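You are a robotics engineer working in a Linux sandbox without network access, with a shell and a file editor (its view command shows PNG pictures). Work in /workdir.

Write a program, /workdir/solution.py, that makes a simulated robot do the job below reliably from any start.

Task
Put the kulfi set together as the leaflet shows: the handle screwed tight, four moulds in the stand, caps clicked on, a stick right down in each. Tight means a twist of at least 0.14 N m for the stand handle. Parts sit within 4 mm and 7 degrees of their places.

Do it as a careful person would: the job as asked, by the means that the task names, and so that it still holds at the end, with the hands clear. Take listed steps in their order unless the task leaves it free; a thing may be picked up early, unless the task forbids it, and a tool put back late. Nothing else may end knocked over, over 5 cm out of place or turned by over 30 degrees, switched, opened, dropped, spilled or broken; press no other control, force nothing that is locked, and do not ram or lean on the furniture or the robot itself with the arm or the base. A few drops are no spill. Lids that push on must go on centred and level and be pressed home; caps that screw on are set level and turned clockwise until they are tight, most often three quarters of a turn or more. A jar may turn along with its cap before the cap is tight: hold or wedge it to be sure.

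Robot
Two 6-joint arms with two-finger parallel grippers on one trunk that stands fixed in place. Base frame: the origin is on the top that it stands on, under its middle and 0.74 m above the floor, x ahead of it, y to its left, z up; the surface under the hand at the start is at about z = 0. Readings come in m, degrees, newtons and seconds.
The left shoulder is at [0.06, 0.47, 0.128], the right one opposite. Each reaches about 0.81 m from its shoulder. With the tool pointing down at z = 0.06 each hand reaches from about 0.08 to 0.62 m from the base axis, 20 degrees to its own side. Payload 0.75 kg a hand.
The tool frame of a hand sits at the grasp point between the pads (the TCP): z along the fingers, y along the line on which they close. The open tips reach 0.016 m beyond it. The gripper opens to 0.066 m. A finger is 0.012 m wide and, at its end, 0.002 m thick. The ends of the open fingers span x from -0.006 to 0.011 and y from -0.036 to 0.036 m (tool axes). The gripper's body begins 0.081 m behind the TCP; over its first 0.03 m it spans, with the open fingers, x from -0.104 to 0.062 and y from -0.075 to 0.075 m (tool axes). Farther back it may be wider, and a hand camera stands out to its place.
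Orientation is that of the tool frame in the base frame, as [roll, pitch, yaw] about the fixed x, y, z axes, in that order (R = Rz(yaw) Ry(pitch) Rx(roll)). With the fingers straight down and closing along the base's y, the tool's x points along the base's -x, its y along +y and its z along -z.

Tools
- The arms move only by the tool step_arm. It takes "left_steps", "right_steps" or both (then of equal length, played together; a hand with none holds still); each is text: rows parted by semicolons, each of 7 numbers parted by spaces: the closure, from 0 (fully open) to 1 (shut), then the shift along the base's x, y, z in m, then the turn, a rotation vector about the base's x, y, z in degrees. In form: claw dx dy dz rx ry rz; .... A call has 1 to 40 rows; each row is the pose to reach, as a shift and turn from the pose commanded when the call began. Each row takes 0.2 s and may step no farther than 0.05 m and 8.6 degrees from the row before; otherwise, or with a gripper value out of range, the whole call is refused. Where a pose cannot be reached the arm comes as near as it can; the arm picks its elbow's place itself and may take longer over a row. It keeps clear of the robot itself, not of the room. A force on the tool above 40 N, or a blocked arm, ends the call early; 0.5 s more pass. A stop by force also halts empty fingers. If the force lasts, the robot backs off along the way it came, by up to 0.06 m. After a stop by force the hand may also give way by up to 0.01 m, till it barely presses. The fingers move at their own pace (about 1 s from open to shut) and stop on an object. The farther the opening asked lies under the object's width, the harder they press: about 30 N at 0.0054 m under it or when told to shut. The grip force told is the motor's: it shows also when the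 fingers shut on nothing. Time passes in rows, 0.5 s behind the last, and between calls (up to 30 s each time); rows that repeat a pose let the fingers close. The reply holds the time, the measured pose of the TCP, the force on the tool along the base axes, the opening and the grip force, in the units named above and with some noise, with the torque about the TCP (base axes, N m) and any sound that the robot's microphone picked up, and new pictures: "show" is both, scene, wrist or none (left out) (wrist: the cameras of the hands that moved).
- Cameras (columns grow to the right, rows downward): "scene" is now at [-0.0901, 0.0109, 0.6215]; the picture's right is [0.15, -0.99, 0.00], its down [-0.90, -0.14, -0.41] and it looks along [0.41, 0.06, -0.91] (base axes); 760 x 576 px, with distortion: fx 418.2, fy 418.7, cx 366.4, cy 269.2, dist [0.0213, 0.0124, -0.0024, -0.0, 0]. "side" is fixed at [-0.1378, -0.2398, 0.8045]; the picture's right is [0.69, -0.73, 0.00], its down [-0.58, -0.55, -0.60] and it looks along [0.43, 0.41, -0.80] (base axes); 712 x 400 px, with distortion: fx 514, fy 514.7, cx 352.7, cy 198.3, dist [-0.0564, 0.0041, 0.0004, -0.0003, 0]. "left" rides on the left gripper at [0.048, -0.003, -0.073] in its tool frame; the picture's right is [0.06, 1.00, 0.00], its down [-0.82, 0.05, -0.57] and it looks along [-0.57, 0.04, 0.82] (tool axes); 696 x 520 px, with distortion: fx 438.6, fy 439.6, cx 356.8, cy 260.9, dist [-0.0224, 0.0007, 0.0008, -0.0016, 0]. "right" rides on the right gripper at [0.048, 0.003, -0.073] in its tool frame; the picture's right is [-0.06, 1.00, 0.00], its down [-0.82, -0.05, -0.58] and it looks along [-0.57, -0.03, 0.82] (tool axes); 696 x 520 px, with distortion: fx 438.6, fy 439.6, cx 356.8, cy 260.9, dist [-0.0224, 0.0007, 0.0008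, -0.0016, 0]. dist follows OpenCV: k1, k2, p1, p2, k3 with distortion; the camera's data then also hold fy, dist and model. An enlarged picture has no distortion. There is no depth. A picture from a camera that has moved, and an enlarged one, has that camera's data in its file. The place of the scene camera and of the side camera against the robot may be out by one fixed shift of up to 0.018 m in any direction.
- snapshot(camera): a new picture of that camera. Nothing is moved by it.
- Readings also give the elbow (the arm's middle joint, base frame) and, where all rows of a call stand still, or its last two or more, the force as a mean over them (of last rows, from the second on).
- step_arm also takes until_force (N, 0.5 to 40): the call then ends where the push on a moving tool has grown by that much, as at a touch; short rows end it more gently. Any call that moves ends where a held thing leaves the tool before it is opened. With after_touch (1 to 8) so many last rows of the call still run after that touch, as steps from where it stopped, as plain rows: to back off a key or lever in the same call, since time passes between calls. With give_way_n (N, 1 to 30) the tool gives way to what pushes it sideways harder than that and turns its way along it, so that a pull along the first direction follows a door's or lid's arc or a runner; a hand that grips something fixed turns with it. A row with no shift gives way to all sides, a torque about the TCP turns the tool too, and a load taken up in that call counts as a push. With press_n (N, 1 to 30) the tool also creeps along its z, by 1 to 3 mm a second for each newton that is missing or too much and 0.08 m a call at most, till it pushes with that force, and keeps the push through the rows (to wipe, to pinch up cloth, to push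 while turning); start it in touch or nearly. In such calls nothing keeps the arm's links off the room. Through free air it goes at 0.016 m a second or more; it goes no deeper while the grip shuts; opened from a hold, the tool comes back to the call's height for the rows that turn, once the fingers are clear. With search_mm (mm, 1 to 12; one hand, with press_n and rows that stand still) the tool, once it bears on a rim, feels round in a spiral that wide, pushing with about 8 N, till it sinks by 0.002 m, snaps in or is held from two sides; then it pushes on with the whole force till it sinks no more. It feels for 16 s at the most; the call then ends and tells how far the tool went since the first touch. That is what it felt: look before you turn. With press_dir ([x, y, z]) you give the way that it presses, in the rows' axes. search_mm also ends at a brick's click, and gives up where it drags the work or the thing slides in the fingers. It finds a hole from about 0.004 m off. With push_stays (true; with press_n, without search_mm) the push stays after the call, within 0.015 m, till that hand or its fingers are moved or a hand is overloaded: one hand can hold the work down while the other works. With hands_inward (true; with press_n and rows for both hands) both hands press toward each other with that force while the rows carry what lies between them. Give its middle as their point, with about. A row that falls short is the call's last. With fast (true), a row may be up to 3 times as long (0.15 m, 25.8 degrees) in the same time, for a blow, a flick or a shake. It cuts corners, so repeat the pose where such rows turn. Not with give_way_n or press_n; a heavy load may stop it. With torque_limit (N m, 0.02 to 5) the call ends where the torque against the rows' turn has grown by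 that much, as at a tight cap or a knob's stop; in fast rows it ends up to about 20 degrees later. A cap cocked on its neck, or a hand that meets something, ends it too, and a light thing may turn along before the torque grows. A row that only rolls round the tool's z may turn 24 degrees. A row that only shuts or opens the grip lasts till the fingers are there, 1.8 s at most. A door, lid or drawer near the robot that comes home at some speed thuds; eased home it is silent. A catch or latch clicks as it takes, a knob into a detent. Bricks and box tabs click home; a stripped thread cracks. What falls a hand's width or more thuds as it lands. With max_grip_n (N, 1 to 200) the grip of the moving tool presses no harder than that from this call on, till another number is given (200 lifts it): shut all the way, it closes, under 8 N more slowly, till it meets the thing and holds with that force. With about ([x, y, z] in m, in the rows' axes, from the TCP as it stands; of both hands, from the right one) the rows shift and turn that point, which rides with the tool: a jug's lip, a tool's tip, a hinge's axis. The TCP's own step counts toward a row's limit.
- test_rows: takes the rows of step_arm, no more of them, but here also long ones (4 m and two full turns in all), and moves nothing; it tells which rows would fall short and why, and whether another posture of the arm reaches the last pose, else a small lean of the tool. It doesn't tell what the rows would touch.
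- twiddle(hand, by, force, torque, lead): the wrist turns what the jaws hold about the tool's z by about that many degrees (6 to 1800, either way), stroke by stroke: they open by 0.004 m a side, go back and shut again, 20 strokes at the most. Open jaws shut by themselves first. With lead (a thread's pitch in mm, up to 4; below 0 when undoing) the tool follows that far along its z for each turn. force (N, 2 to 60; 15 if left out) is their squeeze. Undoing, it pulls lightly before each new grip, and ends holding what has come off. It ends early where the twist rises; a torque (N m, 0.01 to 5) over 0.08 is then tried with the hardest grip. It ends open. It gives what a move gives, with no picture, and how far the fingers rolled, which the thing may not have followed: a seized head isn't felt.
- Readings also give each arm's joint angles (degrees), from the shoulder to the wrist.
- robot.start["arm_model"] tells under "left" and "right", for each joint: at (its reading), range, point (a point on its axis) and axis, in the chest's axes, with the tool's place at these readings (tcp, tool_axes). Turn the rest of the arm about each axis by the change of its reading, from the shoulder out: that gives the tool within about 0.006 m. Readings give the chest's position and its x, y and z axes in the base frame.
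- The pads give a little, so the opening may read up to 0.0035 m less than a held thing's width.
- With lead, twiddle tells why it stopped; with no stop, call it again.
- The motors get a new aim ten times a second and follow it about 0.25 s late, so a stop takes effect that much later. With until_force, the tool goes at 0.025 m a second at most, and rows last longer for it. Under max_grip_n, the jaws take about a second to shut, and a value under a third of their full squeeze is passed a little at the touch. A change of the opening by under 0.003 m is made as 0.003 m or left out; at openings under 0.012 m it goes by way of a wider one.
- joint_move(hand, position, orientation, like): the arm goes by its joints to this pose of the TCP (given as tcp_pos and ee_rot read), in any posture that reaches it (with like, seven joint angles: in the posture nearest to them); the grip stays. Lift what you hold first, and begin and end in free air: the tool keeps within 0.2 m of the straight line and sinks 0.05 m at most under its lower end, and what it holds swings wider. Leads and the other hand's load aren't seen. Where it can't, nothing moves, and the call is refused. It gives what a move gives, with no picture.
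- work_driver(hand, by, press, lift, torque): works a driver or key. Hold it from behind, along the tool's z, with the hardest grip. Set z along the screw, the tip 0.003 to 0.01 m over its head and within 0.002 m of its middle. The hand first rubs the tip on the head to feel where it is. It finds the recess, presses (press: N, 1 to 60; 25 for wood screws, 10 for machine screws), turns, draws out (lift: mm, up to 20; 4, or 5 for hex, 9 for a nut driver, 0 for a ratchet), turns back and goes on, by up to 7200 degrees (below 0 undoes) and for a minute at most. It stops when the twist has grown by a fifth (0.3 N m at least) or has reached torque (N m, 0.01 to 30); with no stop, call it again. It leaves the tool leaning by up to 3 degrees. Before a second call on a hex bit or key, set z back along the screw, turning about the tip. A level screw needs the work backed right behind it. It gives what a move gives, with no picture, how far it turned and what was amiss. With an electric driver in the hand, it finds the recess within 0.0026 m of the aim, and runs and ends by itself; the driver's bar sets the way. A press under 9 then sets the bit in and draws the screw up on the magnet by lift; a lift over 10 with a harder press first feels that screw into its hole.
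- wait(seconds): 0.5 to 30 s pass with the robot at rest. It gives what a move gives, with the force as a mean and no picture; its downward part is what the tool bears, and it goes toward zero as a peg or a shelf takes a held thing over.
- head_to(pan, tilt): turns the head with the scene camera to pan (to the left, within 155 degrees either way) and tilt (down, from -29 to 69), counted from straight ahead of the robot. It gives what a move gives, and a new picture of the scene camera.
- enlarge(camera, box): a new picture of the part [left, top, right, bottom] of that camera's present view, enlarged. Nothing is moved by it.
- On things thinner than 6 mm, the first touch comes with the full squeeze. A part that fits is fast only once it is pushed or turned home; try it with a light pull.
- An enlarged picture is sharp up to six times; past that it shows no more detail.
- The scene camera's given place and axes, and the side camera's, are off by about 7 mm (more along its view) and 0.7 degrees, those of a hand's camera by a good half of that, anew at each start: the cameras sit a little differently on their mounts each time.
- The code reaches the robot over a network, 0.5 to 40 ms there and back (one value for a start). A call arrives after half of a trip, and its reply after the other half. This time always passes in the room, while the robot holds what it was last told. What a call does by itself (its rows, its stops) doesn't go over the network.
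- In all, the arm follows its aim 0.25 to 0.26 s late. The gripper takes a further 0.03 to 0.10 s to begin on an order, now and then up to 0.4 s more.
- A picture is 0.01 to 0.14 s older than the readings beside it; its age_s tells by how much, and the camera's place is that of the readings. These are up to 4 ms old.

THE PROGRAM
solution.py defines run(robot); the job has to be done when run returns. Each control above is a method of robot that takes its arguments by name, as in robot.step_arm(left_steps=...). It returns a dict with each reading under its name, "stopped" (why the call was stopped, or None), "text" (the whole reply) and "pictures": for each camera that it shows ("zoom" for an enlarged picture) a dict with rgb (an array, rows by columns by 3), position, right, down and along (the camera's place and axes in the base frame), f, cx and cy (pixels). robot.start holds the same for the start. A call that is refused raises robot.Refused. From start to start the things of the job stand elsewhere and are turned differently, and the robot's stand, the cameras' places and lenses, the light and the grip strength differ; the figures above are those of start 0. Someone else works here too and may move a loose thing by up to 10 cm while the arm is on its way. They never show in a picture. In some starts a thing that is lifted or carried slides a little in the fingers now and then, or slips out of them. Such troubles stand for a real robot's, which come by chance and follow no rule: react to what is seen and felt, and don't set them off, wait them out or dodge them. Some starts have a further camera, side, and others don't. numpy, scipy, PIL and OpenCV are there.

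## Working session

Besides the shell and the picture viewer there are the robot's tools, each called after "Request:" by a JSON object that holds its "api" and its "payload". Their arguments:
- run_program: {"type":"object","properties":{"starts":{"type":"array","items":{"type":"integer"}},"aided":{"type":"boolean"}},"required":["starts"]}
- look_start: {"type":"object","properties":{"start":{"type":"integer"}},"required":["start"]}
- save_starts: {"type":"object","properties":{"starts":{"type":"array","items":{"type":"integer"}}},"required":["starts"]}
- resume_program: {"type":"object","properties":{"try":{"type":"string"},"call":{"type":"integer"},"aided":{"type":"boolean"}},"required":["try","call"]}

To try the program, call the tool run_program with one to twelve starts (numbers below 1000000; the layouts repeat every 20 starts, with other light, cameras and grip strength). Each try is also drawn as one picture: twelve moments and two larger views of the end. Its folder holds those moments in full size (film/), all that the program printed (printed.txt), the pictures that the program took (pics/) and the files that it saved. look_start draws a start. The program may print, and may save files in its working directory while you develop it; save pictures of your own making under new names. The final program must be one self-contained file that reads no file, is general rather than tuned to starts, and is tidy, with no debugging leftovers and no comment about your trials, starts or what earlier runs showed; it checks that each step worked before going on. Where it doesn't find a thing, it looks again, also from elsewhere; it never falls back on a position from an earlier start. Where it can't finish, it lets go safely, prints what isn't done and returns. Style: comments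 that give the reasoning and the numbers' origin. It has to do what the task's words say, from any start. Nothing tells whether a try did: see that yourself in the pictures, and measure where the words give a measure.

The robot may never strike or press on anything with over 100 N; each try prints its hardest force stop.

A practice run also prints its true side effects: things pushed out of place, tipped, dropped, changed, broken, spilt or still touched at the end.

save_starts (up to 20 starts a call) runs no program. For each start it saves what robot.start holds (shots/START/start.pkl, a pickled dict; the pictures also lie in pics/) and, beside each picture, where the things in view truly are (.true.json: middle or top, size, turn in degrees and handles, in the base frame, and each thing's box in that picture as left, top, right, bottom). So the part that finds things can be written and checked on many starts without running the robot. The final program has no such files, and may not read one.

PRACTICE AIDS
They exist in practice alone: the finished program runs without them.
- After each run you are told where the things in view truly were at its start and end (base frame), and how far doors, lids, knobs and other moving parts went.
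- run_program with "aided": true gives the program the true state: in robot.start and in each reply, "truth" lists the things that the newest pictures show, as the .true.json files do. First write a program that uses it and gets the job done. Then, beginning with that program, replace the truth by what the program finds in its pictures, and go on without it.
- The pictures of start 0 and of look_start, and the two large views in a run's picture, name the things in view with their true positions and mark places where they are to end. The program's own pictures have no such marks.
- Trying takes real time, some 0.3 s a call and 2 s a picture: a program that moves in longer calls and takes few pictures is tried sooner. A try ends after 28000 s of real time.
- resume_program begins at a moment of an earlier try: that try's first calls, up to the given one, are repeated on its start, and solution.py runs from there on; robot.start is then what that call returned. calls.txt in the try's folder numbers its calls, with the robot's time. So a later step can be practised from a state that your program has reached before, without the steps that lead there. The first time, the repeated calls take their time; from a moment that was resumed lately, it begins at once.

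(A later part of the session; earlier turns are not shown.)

```bash
cd /workdir && cat src/p1*.py
```

```text
"""Puts the kulfi set together in the leaflet's order: handle, four moulds, four caps, four sticks.

The cameras give no depth, so each thing is a known shape whose edges are fitted to the pictures.
The arms' readings are some millimetres and degrees out, so the arms and the head are first
calibrated on the stand; after that each grip and each insertion is aimed from a close look.
Every step is checked by sight, touch or sound. A check that fails raises Trouble, upon which the
hands are cleared, the table is looked over again, and the work goes on from what is seen there.
"""
import collections
import copy
import itertools

import cv2
import numpy as np
from scipy.optimize import least_squares
from scipy.sparse.csgraph import dijkstra
from scipy.spatial.distance import cdist
from scipy.spatial.transform import Rotation

MM = 1e-3
DEG = np.pi / 180
X, Y, Z = np.eye(3)


class Trouble(Exception):
    """A step did not work out: the scene has to be looked at afresh."""


def first(item):
    return item[0]


def second(item):
    return item[1]


# ---------------------------------------------------------------------------------------------
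# Poses: 4 x 4 matrices; small differences between them as (shift, rotation vector), base axes
# ---------------------------------------------------------------------------------------------

def rot(vector):
    return cv2.Rodrigues(np.asarray(vector, float))[0]


def pose(R=None, p=(0, 0, 0)):
    T = np.eye(4)
    if R is not None:
        T[:3, :3] = R
    T[:3, 3] = p
    return T


def shift(p):
    return pose(None, p)


def lifted(T, height):
    return shift(height * Z) @ T


def spin(angle):
    return pose(rot(angle * Z))


def inv(T):
    return pose(T[:3, :3].T, -T[:3, :3].T @ T[:3, 3])


def place(T, points):
    """Points moved by a pose, or one point moved by each of many poses."""
    return np.asarray(points) @ np.swapaxes(T[..., :3, :3], -1, -2) + T[..., :3, 3]


def nudge(T, step):
    return pose(rot(step[3:]) @ T[:3, :3], T[:3, 3] + step[:3])


def gap(A, B):
    """The step that nudges pose A onto pose B."""
    return np.r_[B[:3, 3] - A[:3, 3], Rotation.from_matrix(B[:3, :3] @ A[:3, :3].T).as_rotvec()]


def turned_about(point, vector):
    return shift(point) @ pose(rot(vector)) @ shift(-point)


def unit(v):
    return v / (np.linalg.norm(v, axis=-1, keepdims=True) + 1e-12)


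def angle_between(a, b):
    return np.arccos(np.clip(unit(a) @ unit(b), -1, 1))


def swing(a, b):
    """The shortest rotation that takes direction a to direction b."""
    return rot(unit(np.cross(a, b)) * angle_between(a, b))


def heading_of(v):
    return np.arctan2(v[1], v[0])


def on_table(T):
    """The same place and turn, but level and on the table top."""
    return shift(T[:3, 3] * (1, 1, 0)) @ spin(heading_of(T[:3, 0]))


def hand_axes(heading, tilt):
    """Fingers down but for a lean towards the heading; they close level, the camera is behind."""
    return rot(heading * Z) @ rot(-tilt * Y) @ np.diag([-1.0, 1.0, -1.0])


def belief(across, along, tilt, twist, R=np.eye(3), pivot=np.zeros(3)):
    """Information matrix of a pose that is known to these tolerances about the z axis of R.

    The shifts are those of the pivot, a point given from the pose's origin in base axes.
    """
    at_pivot = np.eye(6)
    at_pivot[:3, 3:] = np.cross(np.eye(3), pivot).T
    axes = np.kron(np.eye(2), R.T) @ at_pivot
    return axes.T @ np.diag(np.array([across, across, along, tilt, tilt, twist]) ** -2.0) @ axes


# ---------------------------------------------------------------------------------------------
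# Shapes
# ---------------------------------------------------------------------------------------------

RIM, SIDE = 1, 2    # a profile's corner shows as a circle; the band after it shows as an outline


def outside(*excess):
    """Distance to a box or cylinder, from how far a point lies beyond it along each of its axes."""
    excess = np.array(excess)
    return np.linalg.norm(np.maximum(excess, 0), axis=0) + np.minimum(excess.max(axis=0), 0)


class Turned:
    """A body made of solids of revolution, each (x, y, profile of (radius, height, flags)) in mm.

    `bulk` is a few cylinders (x, y, radius, bottom, top) round it, for keeping clear of it.
    """

    def __init__(self, solids, bulk):
        self.solids = solids
        self.corners = np.array([(x, y, r, z) for x, y, row in solids for r, z, _ in row]) * MM
        self.flags = np.array([flag for _, _, row in solids for _, _, flag in row])
        ends = np.cumsum([len(row) for _, _, row in solids]) - 1
        self.bands = np.setdiff1d(np.arange(len(self.flags)), ends)
        self.bulk = np.array(bulk) * MM
        self.skin = np.array([(x + r * np.cos(a), y + r * np.sin(a), z) for x, y, r, bottom, top in self.bulk
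                              for z in np.linspace(bottom, top, 2 + int((top - bottom) / (14 * MM)))
                              for a in np.linspace(0, 2 * np.pi, 3 + int(r / (2.5 * MM)), endpoint=False)])
        self.height = self.corners[:, 3].max()
        self.middle = self.height / 2 * Z
        self.size = np.linalg.norm(self.skin - self.middle, axis=1).max()

    def distance(self, points):
        x, y, z = points.T[:, :, None]
        cx, cy, radius, bottom, top = self.bulk.T
        return outside(np.hypot(x - cx, y - cy) - radius, np.maximum(bottom - z, z - top)).min(axis=1)

    def edges(self, eye, step):
        """Points on the edges that show from the eye, and the edges' directions there."""
        points, tangents = [], []
        for x, y, r, z in self.corners[self.flags & RIM > 0]:
            a = np.linspace(0, 2 * np.pi, max(10, int(2 * np.pi * r / step)), endpoint=False)
            points.append(np.c_[x + r * np.cos(a), y + r * np.sin(a), np.full(len(a), z)])
            tangents.append(np.c_[-np.sin(a), np.cos(a), np.zeros(len(a))])
        for i in np.flatnonzero(self.flags & SIDE):
            (x, y, r0, z0), (_, _, r1, z1) = self.corners[i:i + 2]
            to_eye = eye[:2] - (x, y)
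            cosine = (r0 + (r1 - r0) / (z1 - z0) * (eye[2] - z0)) / (np.hypot(*to_eye) + 1e-9)
            if abs(cosine) >= 1:
                continue
            count = max(2, int(abs(z1 - z0) / step))
            for a in heading_of(to_eye) + np.arccos(cosine) * np.array([1, -1]):
                out = np.array([np.cos(a), np.sin(a), 0])
                line = (r1 - r0) * out + (z1 - z0) * Z
                points.append((x, y, z0) + r0 * out + np.outer(np.arange(0.5, count) / count, line))
                tangents.append(np.tile(unit(line), (count, 1)))
        points, tangents = np.concatenate(points), np.concatenate(tangents)
        shown = ~self.hides(eye, points)
        return points[shown], tangents[shown]

    def hides(self, eye, points):
        """Whether the ray from the eye meets one of the body's cones or flats before the point."""
        rays = unit(points - eye)
        reach = np.linalg.norm(points - eye, axis=1)[:, None] - 0.4 * MM
        dx, dy, dz = rays.T[:, :, None]
        x, y, r0, z0 = self.corners[self.bands].T
        r1, z1 = self.corners[self.bands + 1, 2:].T
        ox, oy, flat = eye[0] - x, eye[1] - y, z0 == z1
        with np.errstate(all='ignore'):
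            t = (z0 - eye[2]) / dz
            r = np.hypot(ox + t * dx, oy + t * dy)
            hit = flat & ((r - r0) * (r - r1) <= 0) & (t > 0) & (t < reach)
            slope = (r1 - r0) / (z1 - z0)
            r = r0 + slope * (eye[2] - z0)
            a = dx ** 2 + dy ** 2 - (slope * dz) ** 2
            b = ox * dx + oy * dy - r * slope * dz
            root = np.sqrt(b ** 2 - a * (ox ** 2 + oy ** 2 - r ** 2))
            for t in ((-b - root) / a, (-b + root) / a):
                z = eye[2] + t * dz
                hit |= ~flat & ((z - z0) * (z - z1) <= 0) & (t > 0) & (t < reach)
        return hit.any(axis=1)


class Wires:
    """A body known only by some straight edges, each a pair of points in mm."""

    def __init__(self, lines):
        self.lines = np.array(lines, float) * MM
        self.middle = self.lines.mean(axis=(0, 1))
        self.size = np.linalg.norm(self.lines - self.middle, axis=2).max()

    def edges(self, eye, step):
        points, tangents = [], []
        for a, b in self.lines:
            count = max(4, int(np.linalg.norm(b - a) / step))
            points.append(a + np.outer(np.arange(1, count) / count, b - a))
            tangents.append(np.tile(unit(b - a), (count - 1, 1)))
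        return np.concatenate(points), np.concatenate(tangents)


class Furniture(Wires):
    """A thing that is only kept clear of: edges to find it by, and boxes (two corners, mm) round it.

    The first box is its floor or body, the others stand on that.
    """

    def __init__(self, lines, boxes):
        super().__init__(lines)
        boxes = np.array(boxes) * MM
        self.low, self.high = boxes.min(axis=1), boxes.max(axis=1)
        self.boxes = np.array([list(itertools.product(*box.T)) for box in boxes])
        self.skin = np.concatenate(self.boxes)
        self.size = np.linalg.norm(self.skin - self.middle, axis=1).max()

    def distance(self, points):
        excess = np.maximum(self.low - points[:, None], points[:, None] - self.high)
        return outside(*np.moveaxis(excess, -1, 0)).min(axis=1)

    def hides(self, eye, points):
        """As for a turned body; a point that only just dips into a box is taken to rest on it."""
        rays = unit(points - eye)[:, None] + 1e-9
        a, b = (self.low - eye) / rays, (self.high - eye) / rays
        enter, leave = np.minimum(a, b).max(axis=2), np.maximum(a, b).min(axis=2)
        reach = np.linalg.norm(points - eye, axis=1)[:, None] - 6 * MM
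        return ((0 < enter) & (enter < leave) & (enter < reach)).any(axis=1)


def frame_lines(x, y, z, corner=0):
    """The sides of a level rectangle with these half sizes, less its rounded corners."""
    return np.array([[(-x + corner, side * y, z), (x - corner, side * y, z)] for side in (1, -1)]
                    + [[(side * x, -y + corner, z), (side * x, y - corner, z)] for side in (1, -1)], float)


def tray_with(x, y, lines, boxes):
    """A tray of these half sizes and what is built on it. Its floor is 4 mm thick, its rim 5 by 12 mm."""
    rims = ([[(-x, side * y, 0), (x, side * (y - 5), 12)] for side in (1, -1)]
            + [[(side * x, -y, 0), (side * (x - 5), y, 12)] for side in (1, -1)])
    return Furniture([*frame_lines(x, y, 1, 12), *frame_lines(x, y, 11, 12), *lines],
                     [[(-x, -y, 0), (x, y, 4)], *rims, *boxes])


# The parts' sizes, in mm, were measured by fitting these profiles to close pictures from many
# sides. Each part's z is its axis, pointing up once it is in its place, from z = 0 at its foot.
RINGS = [(51 * np.cos(a), 51 * np.sin(a)) for a in np.array([45, 135, 225, 315]) * DEG]
STAND = Turned(
    [(0, 0, [(75.7, 0, RIM), (75.7, 4, RIM), (9, 4, RIM | SIDE), (9, 50, 0), (13, 50, 0),
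             (13, 54, RIM), (3, 54, SIDE), (3, 62, 0), (2, 63, RIM), (0, 63, 0)])]
    + [(x, y, [(18.1, 50, RIM), (22.3, 50, RIM), (22.3, 53.4, 0), (22, 54, RIM), (19.1, 54, RIM),
               (18.1, 53.2, 0), (18.1, 50, 0)]) for x, y in RINGS]
    + [(x, y, [(17.6, 4, RIM), (17.6, 9, RIM), (15.8, 9, RIM), (12.8, 6, 0), (12.8, 4, RIM)])
       for x, y in RINGS],
    [(0, 0, 76, 0, 9), (0, 0, 13, 0, 54), (0, 0, 3, 54, 63)]
    + [(x * share, y * share, radius, 50, 54) for x, y in RINGS for share, radius in ((1, 22.3), (0.4, 6))])
HANDLE = Turned(
    [(0, 0, [(0, 0, 0), (9.5, 0, RIM | SIDE), (9.5, 11.6, RIM), (5, 16.2, RIM | SIDE), (5, 100, 0),
             (13.7, 103, RIM | SIDE), (13.7, 119, 0), (12.1, 121, RIM), (0, 121, 0)])],
    [(0, 0, 9.5, 0, 16), (0, 0, 5, 16, 100), (0, 0, 14, 100, 121)])
MOULD = Turned(
    [(0, 0, [(0, 0, 0), (11, 0, RIM | SIDE), (20, 74, SIDE), (20, 88, RIM), (19, 88, RIM),
             (19, 74, 0), (10.4, 4.4, 0), (0, 4.4, 0)])],
    [(0, 0, 14, 0, 24), (0, 0, 17, 24, 49), (0, 0, 20, 49, 88)])
CAP = Turned(
    [(0, 0, [(3.3, 11, RIM), (21, 11, 0), (21, 0, RIM), (23.8, 0, RIM | SIDE), (23.8, 12.9, 0),
             (22.9, 14, RIM), (7.7, 14, RIM | SIDE), (7.7, 22, RIM), (5.4, 22, RIM), (3.3, 15, 0),
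             (3.3, 11, 0)])],
    [(0, 0, 24, 0, 14), (0, 0, 8, 14, 22)])
STICK = Turned(
    [(0, 0, [(0, 0, 0), (1.7, 0, RIM), (2.5, 1.5, SIDE), (2.5, 133.5, 0), (1.7, 135, RIM),
             (0, 135, 0)])],
    [(0, 0, 2.5, 0, 135)])
# One tray carries a block with four holes for the sticks and a peg for the handle, the other a
# pair of cradles for each mould.
HOLES, PEG = [(x, -65) for x in (-95, -50, -5, 40)], (98, -65)
CRADLES = [(x, y) for x in (-64, 64) for y in (-40, 40)]
CAP_TRAY = tray_with(135, 115, frame_lines(87.5, 15.5, 36) + (-27.5, -65, 0),
                     [[(-115, -80.5, 0), (60, -49.5, 36)], [(95, -68, 0), (101, -62, 16)]])
MOULD_TRAY = tray_with(135, 95, [], [[(x + along - 3, y - half, 0), (x + along + 3, y + half, 26)]
                                     for x, y in CRADLES for along, half in ((-30.5, 25), (34.5, 32))])
# The leaflet is found by its outline and the lines between its drawings.
LEAFLET = Furniture([[(0, y, low), (0, y, high)] for y, low, high in (
    (-210, 0, 290), (210, 0, 290), (101, 7, 269), (0, 138, 269), (-101, 138, 269), (-50, 7, 138))]
    + [[(0, -202, z), (0, 202, z)] for z in (0, 138, 269)], [[(-2, -212, -5), (42, 212, 305)]])
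SHAPES = {'leaflet': LEAFLET, 'cap tray': CAP_TRAY, 'mould tray': MOULD_TRAY,
          'stand': STAND, 'handle': HANDLE, 'mould': MOULD, 'cap': CAP, 'stick': STICK}
# Where the parts end up, in mm in the stand's frame, in the order of the leaflet's steps.
SEATS = {'handle': [(0, 0, 54)], 'mould': [(x, y, 4) for x, y in RINGS],
         'cap': [(x, y, 82) for x, y in RINGS], 'stick': [(x, y, 8.4) for x, y in RINGS]}


def finger_corners(opening):
    """Corners of both fingers in the tool's frame, in mm: per finger its tip, waist and root.

    The tip and the waist were fitted to the hand cameras' pictures at several openings.
    """
    levels = [(15, -0.6, 9.3, 0, 1.4), (-25, -15.1, 17.3, 4, 19.3), (-50, -23, 23, 4, 24)]
    return np.array([[(x, side * (opening / 2 / MM - 0.4 + y), z) for z, x0, x1, y0, y1 in levels
                      for x in (x0, x1) for y in (y0, y1)] for side in (1, -1)])


def finger_edges(opening):
    """The fingers' outline as their own camera sees it."""
    return Wires([(f[a], f[b]) for f in finger_corners(opening) for a, b in [(3, 7), (0, 4), (0, 2)]])


class Part:
    """One thing of the set: where it is, and whether a hand holds it or it is in its place."""

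    def __init__(self, kind, T):
        self.kind, self.shape, self.T = kind, SHAPES[kind], T
        self.arm = self.grip = None     # the arm that holds it, and how
        self.seat = None        # which of its kind's seats it has on the stand, once it is there
        self.fast = False       # whether it is also screwed or clicked home, where that is needed
        self.stray = None       # until it has been seen from close by: the picture that showed it astray

    def centre(self):
        return place(self.T, self.shape.middle)

    def is_like(self, other):
        return (self.kind == other.kind and np.linalg.norm(self.centre() - other.centre()) < 8 * MM
                and abs(self.T[:3, 2] @ other.T[:3, 2]) > np.cos(12 * DEG))

    def sits_on(self, seat):
        """Whether it is in a seat of this pose. Until driven home, caps and handle rest 3 to 5 mm high."""
        off = self.centre() - place(seat, self.shape.middle)
        return np.hypot(*off[:2]) < 6 * MM and abs(off[2]) < 7 * MM and angle_between(self.T[:3, 2], Z) < 7 * DEG


# ---------------------------------------------------------------------------------------------
# Seeing: a shape's edges are drawn into a picture and slid onto the edges found there
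# ---------------------------------------------------------------------------------------------

def in_sight(eye, points, parts):
    """Which of the points none of the parts hides from the eye."""
    shown, rays = np.ones(len(points), bool), unit(points - eye)
    for part in parts:
        near = shown & (np.linalg.norm(np.cross(rays, part.centre() - eye), axis=1) < part.shape.size)
        if near.any():
            local = inv(part.T)
            shown[near] = ~part.shape.hides(place(local, eye), place(local, points[near]))
    return shown


class View:
    """A picture without its distortion, and the pose T of the camera that took it."""

    def __init__(self, picture, T=None):
        self.f = np.array([picture['f'], picture.get('fy', picture['f'])])
        self.c = np.array([picture['cx'], picture['cy']])
        self.size = np.array(picture['rgb'].shape[1::-1])
        rgb = picture['rgb']
        if 'dist' in picture:
            K = np.array([[self.f[0], 0, self.c[0]], [0, self.f[1], self.c[1]], [0, 0, 1]])
            maps = cv2.initUndistortRectifyMap(K, np.array(picture['dist'], float), None, K,
                                               tuple(map(int, self.size)), cv2.CV_32FC1)
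            rgb = cv2.remap(rgb, *maps, cv2.INTER_CUBIC, borderMode=cv2.BORDER_REPLICATE)
        self.rgb = cv2.GaussianBlur(rgb.astype(np.float32), (0, 0), 0.6)
        self.T = camera_pose(picture) if T is None else T
        self.masked = np.zeros(rgb.shape[:2], bool)     # pixels hidden by the robot itself
        self.changed = None                             # pixels that differ from an earlier picture
        self.maps = {}

    def pixels(self, points):
        local = place(inv(self.T), points)
        return local[..., :2] / np.maximum(local[..., 2:], 5 * MM) * self.f + self.c

    def rays(self, pixels):
        flat = (np.asarray(pixels) - self.c) / self.f
        return np.concatenate([flat, np.ones_like(flat[..., :1])], axis=-1) @ self.T[:3, :3].T

    def on_level(self, pixels, height):
        rays = self.rays(pixels)
        return self.T[:3, 3] + rays * (height - self.T[2, 3]) / rays[..., 2:]

    def pixel_size(self, point):
        return np.linalg.norm(point - self.T[:3, 3]) / self.f[0]

    def inside(self, pixels, border=4):
        return ((pixels > border) & (pixels < self.size - 1 - border)).all(axis=-1)

    def silhouette(self, points, margin=0):
        """The pixels that the convex body with these corners covers."""
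        hull = cv2.convexHull(np.clip(self.pixels(points), -8000, 8000).astype(np.int32))
        covered = cv2.fillConvexPoly(np.zeros(self.masked.shape, np.uint8), hull, 1)
        return cv2.polylines(covered, [hull], True, 1, 2 * margin + 1) > 0

    def at(self, image, points):
        columns, rows = self.pixels(points).astype(int).T
        return image[rows, columns]

    def shows(self, points, others):
        """Which points are in the picture, and hidden neither by the robot nor by the other parts."""
        shown = self.inside(self.pixels(points))
        shown[shown] = ~self.at(self.masked, points[shown])
        shown[shown] = in_sight(self.T[:3, 3], points[shown], others)
        return shown

    def outline(self, shape, T, others=(), spacing=4):
        """The shape's edge points that this picture shows, their pixels and the edges' normals."""
        step = spacing * self.pixel_size(place(T, shape.middle))
        points, tangents = shape.edges(place(inv(T), self.T[:3, 3]), step)
        points, tangents = place(T, points), tangents @ T[:3, :3].T
        pixels = self.pixels(points)
        along = (self.pixels(points + 0.1 * step * tangents) - pixels) / (0.1 * spacing)
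        # A foreshortened edge keeps fewer of its points.
        kept = np.diff(np.linalg.norm(along, axis=1).clip(max=1).cumsum().round(), prepend=0) > 0
        kept[kept] = self.shows(points[kept], others)
        return points[kept], pixels[kept], unit(along[kept])[:, ::-1] * (1, -1)

    def focused(self, region):
        """A copy with all edges blurred away but those in and near this region."""
        solid = (cv2.blur(region.astype(np.float32), (5, 5)) > 0.5).astype(np.float32)
        near = cv2.GaussianBlur(cv2.dilate(solid, np.ones((25, 25))), (0, 0), 3)
        view = copy.copy(self)
        view.rgb, view.maps = cv2.blendLinear(self.rgb, cv2.blur(self.rgb, (41, 41)), near, 1 - near), {}
        return view

    def match(self, pixels, normals, blur):
        """How far along each normal the picture's edge lies, and how sure that is (0 to 1).

        All edges within a few `blur` pixels get a vote, so none has to be chosen too early.
        """
        reach = max(3, 2.5 * blur) + 2
        offsets = np.arange(-reach, reach + 0.1, 0.5)
        profile = 0
        for aside in (-1.5, 0, 1.5):
            at = (pixels + aside * normals[:, ::-1] * (1, -1))[:, None] + offsets[:, None] * normals[:, None]
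            profile += cv2.remap(self.rgb, at.astype(np.float32), None, cv2.INTER_LINEAR,
                                 borderMode=cv2.BORDER_REPLICATE) / 3
        slope = np.linalg.norm(profile[:, 2:] - profile[:, :-2], axis=2)
        a, b, c = slope[:, :-2], slope[:, 1:-1], slope[:, 2:]
        peak = (b > a) & (b >= c)
        where = offsets[2:-2] + 0.25 * peak * (a - c) / np.minimum(a - 2 * b + c, -1e-6)
        # A slope of 8 grey levels a pixel counts half: the grain stays well under that.
        votes = peak * b ** 2 / (b ** 2 + 8 ** 2) * np.exp(-0.5 * (where / blur) ** 2)
        total = votes.sum(axis=1)
        return (votes * where).sum(axis=1) / (total + 1e-9), total / (total + 0.2)

    def edge_maps(self, shrink):
        """For eight directions, how much edge of that direction each pixel has over its surround."""
        if shrink not in self.maps:
            small = cv2.resize(self.rgb, None, fx=1 / shrink, fy=1 / shrink, interpolation=cv2.INTER_AREA)
            gx, gy = (cv2.Sobel(small, cv2.CV_32F, *order, scale=0.25) for order in ((1, 0), (0, 1)))
            xx, xy, yy = (gx * gx).sum(axis=2), (gx * gy).sum(axis=2), (gy * gy).sum(axis=2)
            self.maps[shrink] = []
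            for a in np.arange(8) * np.pi / 8:
                share = np.cos(a) ** 2 * xx + np.sin(2 * a) * xy + np.sin(a) ** 2 * yy
                edge = (share / (xx + yy + 1e-6)) ** 4 * (xx + yy) / (xx + yy + 15 ** 2)
                edge = cv2.GaussianBlur(edge.astype(np.float32), (0, 0), 1)
                self.maps[shrink].append(edge - cv2.GaussianBlur(edge, (0, 0), 6))
        return self.maps[shrink]


def camera_pose(picture):
    axes = np.array([picture['right'], picture['down'], picture['along']], float).T
    return pose(Rotation.from_matrix(axes).as_matrix(), picture['position'])


def slide(view, shape, guesses, reach, others=(), level=True, shrink=2):
    """Slides each guessed pose up to `reach` pixels to where it meets the most edges: merit and pose.

    A slid pose keeps its height if `level`, else it swings round the camera.
    """
    k = int(reach / shrink) + 1
    maps = [np.pad(edge, k + 1) for edge in view.edge_maps(shrink)]
    for T in guesses:
        _, pixels, normals = view.outline(shape, T, others, spacing=4 * shrink)
        if len(pixels) < 10:
            yield 0, T
            continue
        directions = np.round(np.arctan2(normals[:, 1], normals[:, 0]) * 8 / np.pi).astype(int) % 8
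        total = np.zeros((2 * k + 1, 2 * k + 1), np.float32)
        for (u, v), d in zip(np.round((pixels + 0.5) / shrink + 0.5).astype(int), directions):
            total += maps[d][v:v + 2 * k + 1, u:u + 2 * k + 1]
        middle, eye = place(T, shape.middle), view.T[:3, 3]
        pixel = view.pixels(middle) + (np.array(np.unravel_index(total.argmax(), total.shape)[::-1]) - k) * shrink
        if level:
            move = shift(view.on_level(pixel, middle[2]) - middle)
        else:
            move = shift(eye) @ pose(swing(middle - eye, view.rays(pixel))) @ shift(-eye)
        yield total.max() / np.sqrt(len(pixels)), move @ T     # what chance gives grows with the root


def search(*arguments, **options):
    """The slid poses, the best first."""
    return [T for _, T in sorted(slide(*arguments, **options), key=first, reverse=True)]


# A fitted pose, the share of its edge points that were found, and the number of these points.
Fit = collections.namedtuple('Fit', 'T share count')


def evidence(found, chance=0.45):
    """Edge points found beyond the share that chance gives, so a large fit beats a small, lucky one."""
    return (found.share - chance) * found.count


def fit(views, shape, T, trust, expected=None, others=(), blurs=(4, 3, 2, 1.5, 1, 1)):
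    """Pulls pose T onto the pictures' edges.

    `trust` is the information matrix that holds it to the expected pose (T itself if not given).
    """
    expected = T if expected is None else expected
    for blur in np.repeat(blurs, 2):
        H, g, weights = trust.copy(), trust @ gap(T, expected), []
        for view in views:
            points, pixels, normals = view.outline(shape, T, others)
            if len(points) < 5:
                continue
            miss, weight = view.match(pixels, normals, blur)
            local = place(inv(view.T), points)
            slant = -(normals * local[:, :2]).sum(axis=1) / local[:, 2]
            push = view.f[0] / local[:, 2:] * np.c_[normals, slant] @ view.T[:3, :3].T
            J = np.c_[push, np.cross(points - T[:3, 3], push)]
            weights.append(weight)
            weight = weight / (2 * blur) ** 2       # neighbouring points err together
            H += J.T @ (J * weight[:, None])
            g += J.T @ (weight * miss)
        if sum(map(len, weights)) < 15:
            return Fit(T, 0.0, 0)
        T, weights = nudge(T, np.linalg.solve(H, g)), np.concatenate(weights)
    return Fit(T, weights.mean(), len(weights))
```

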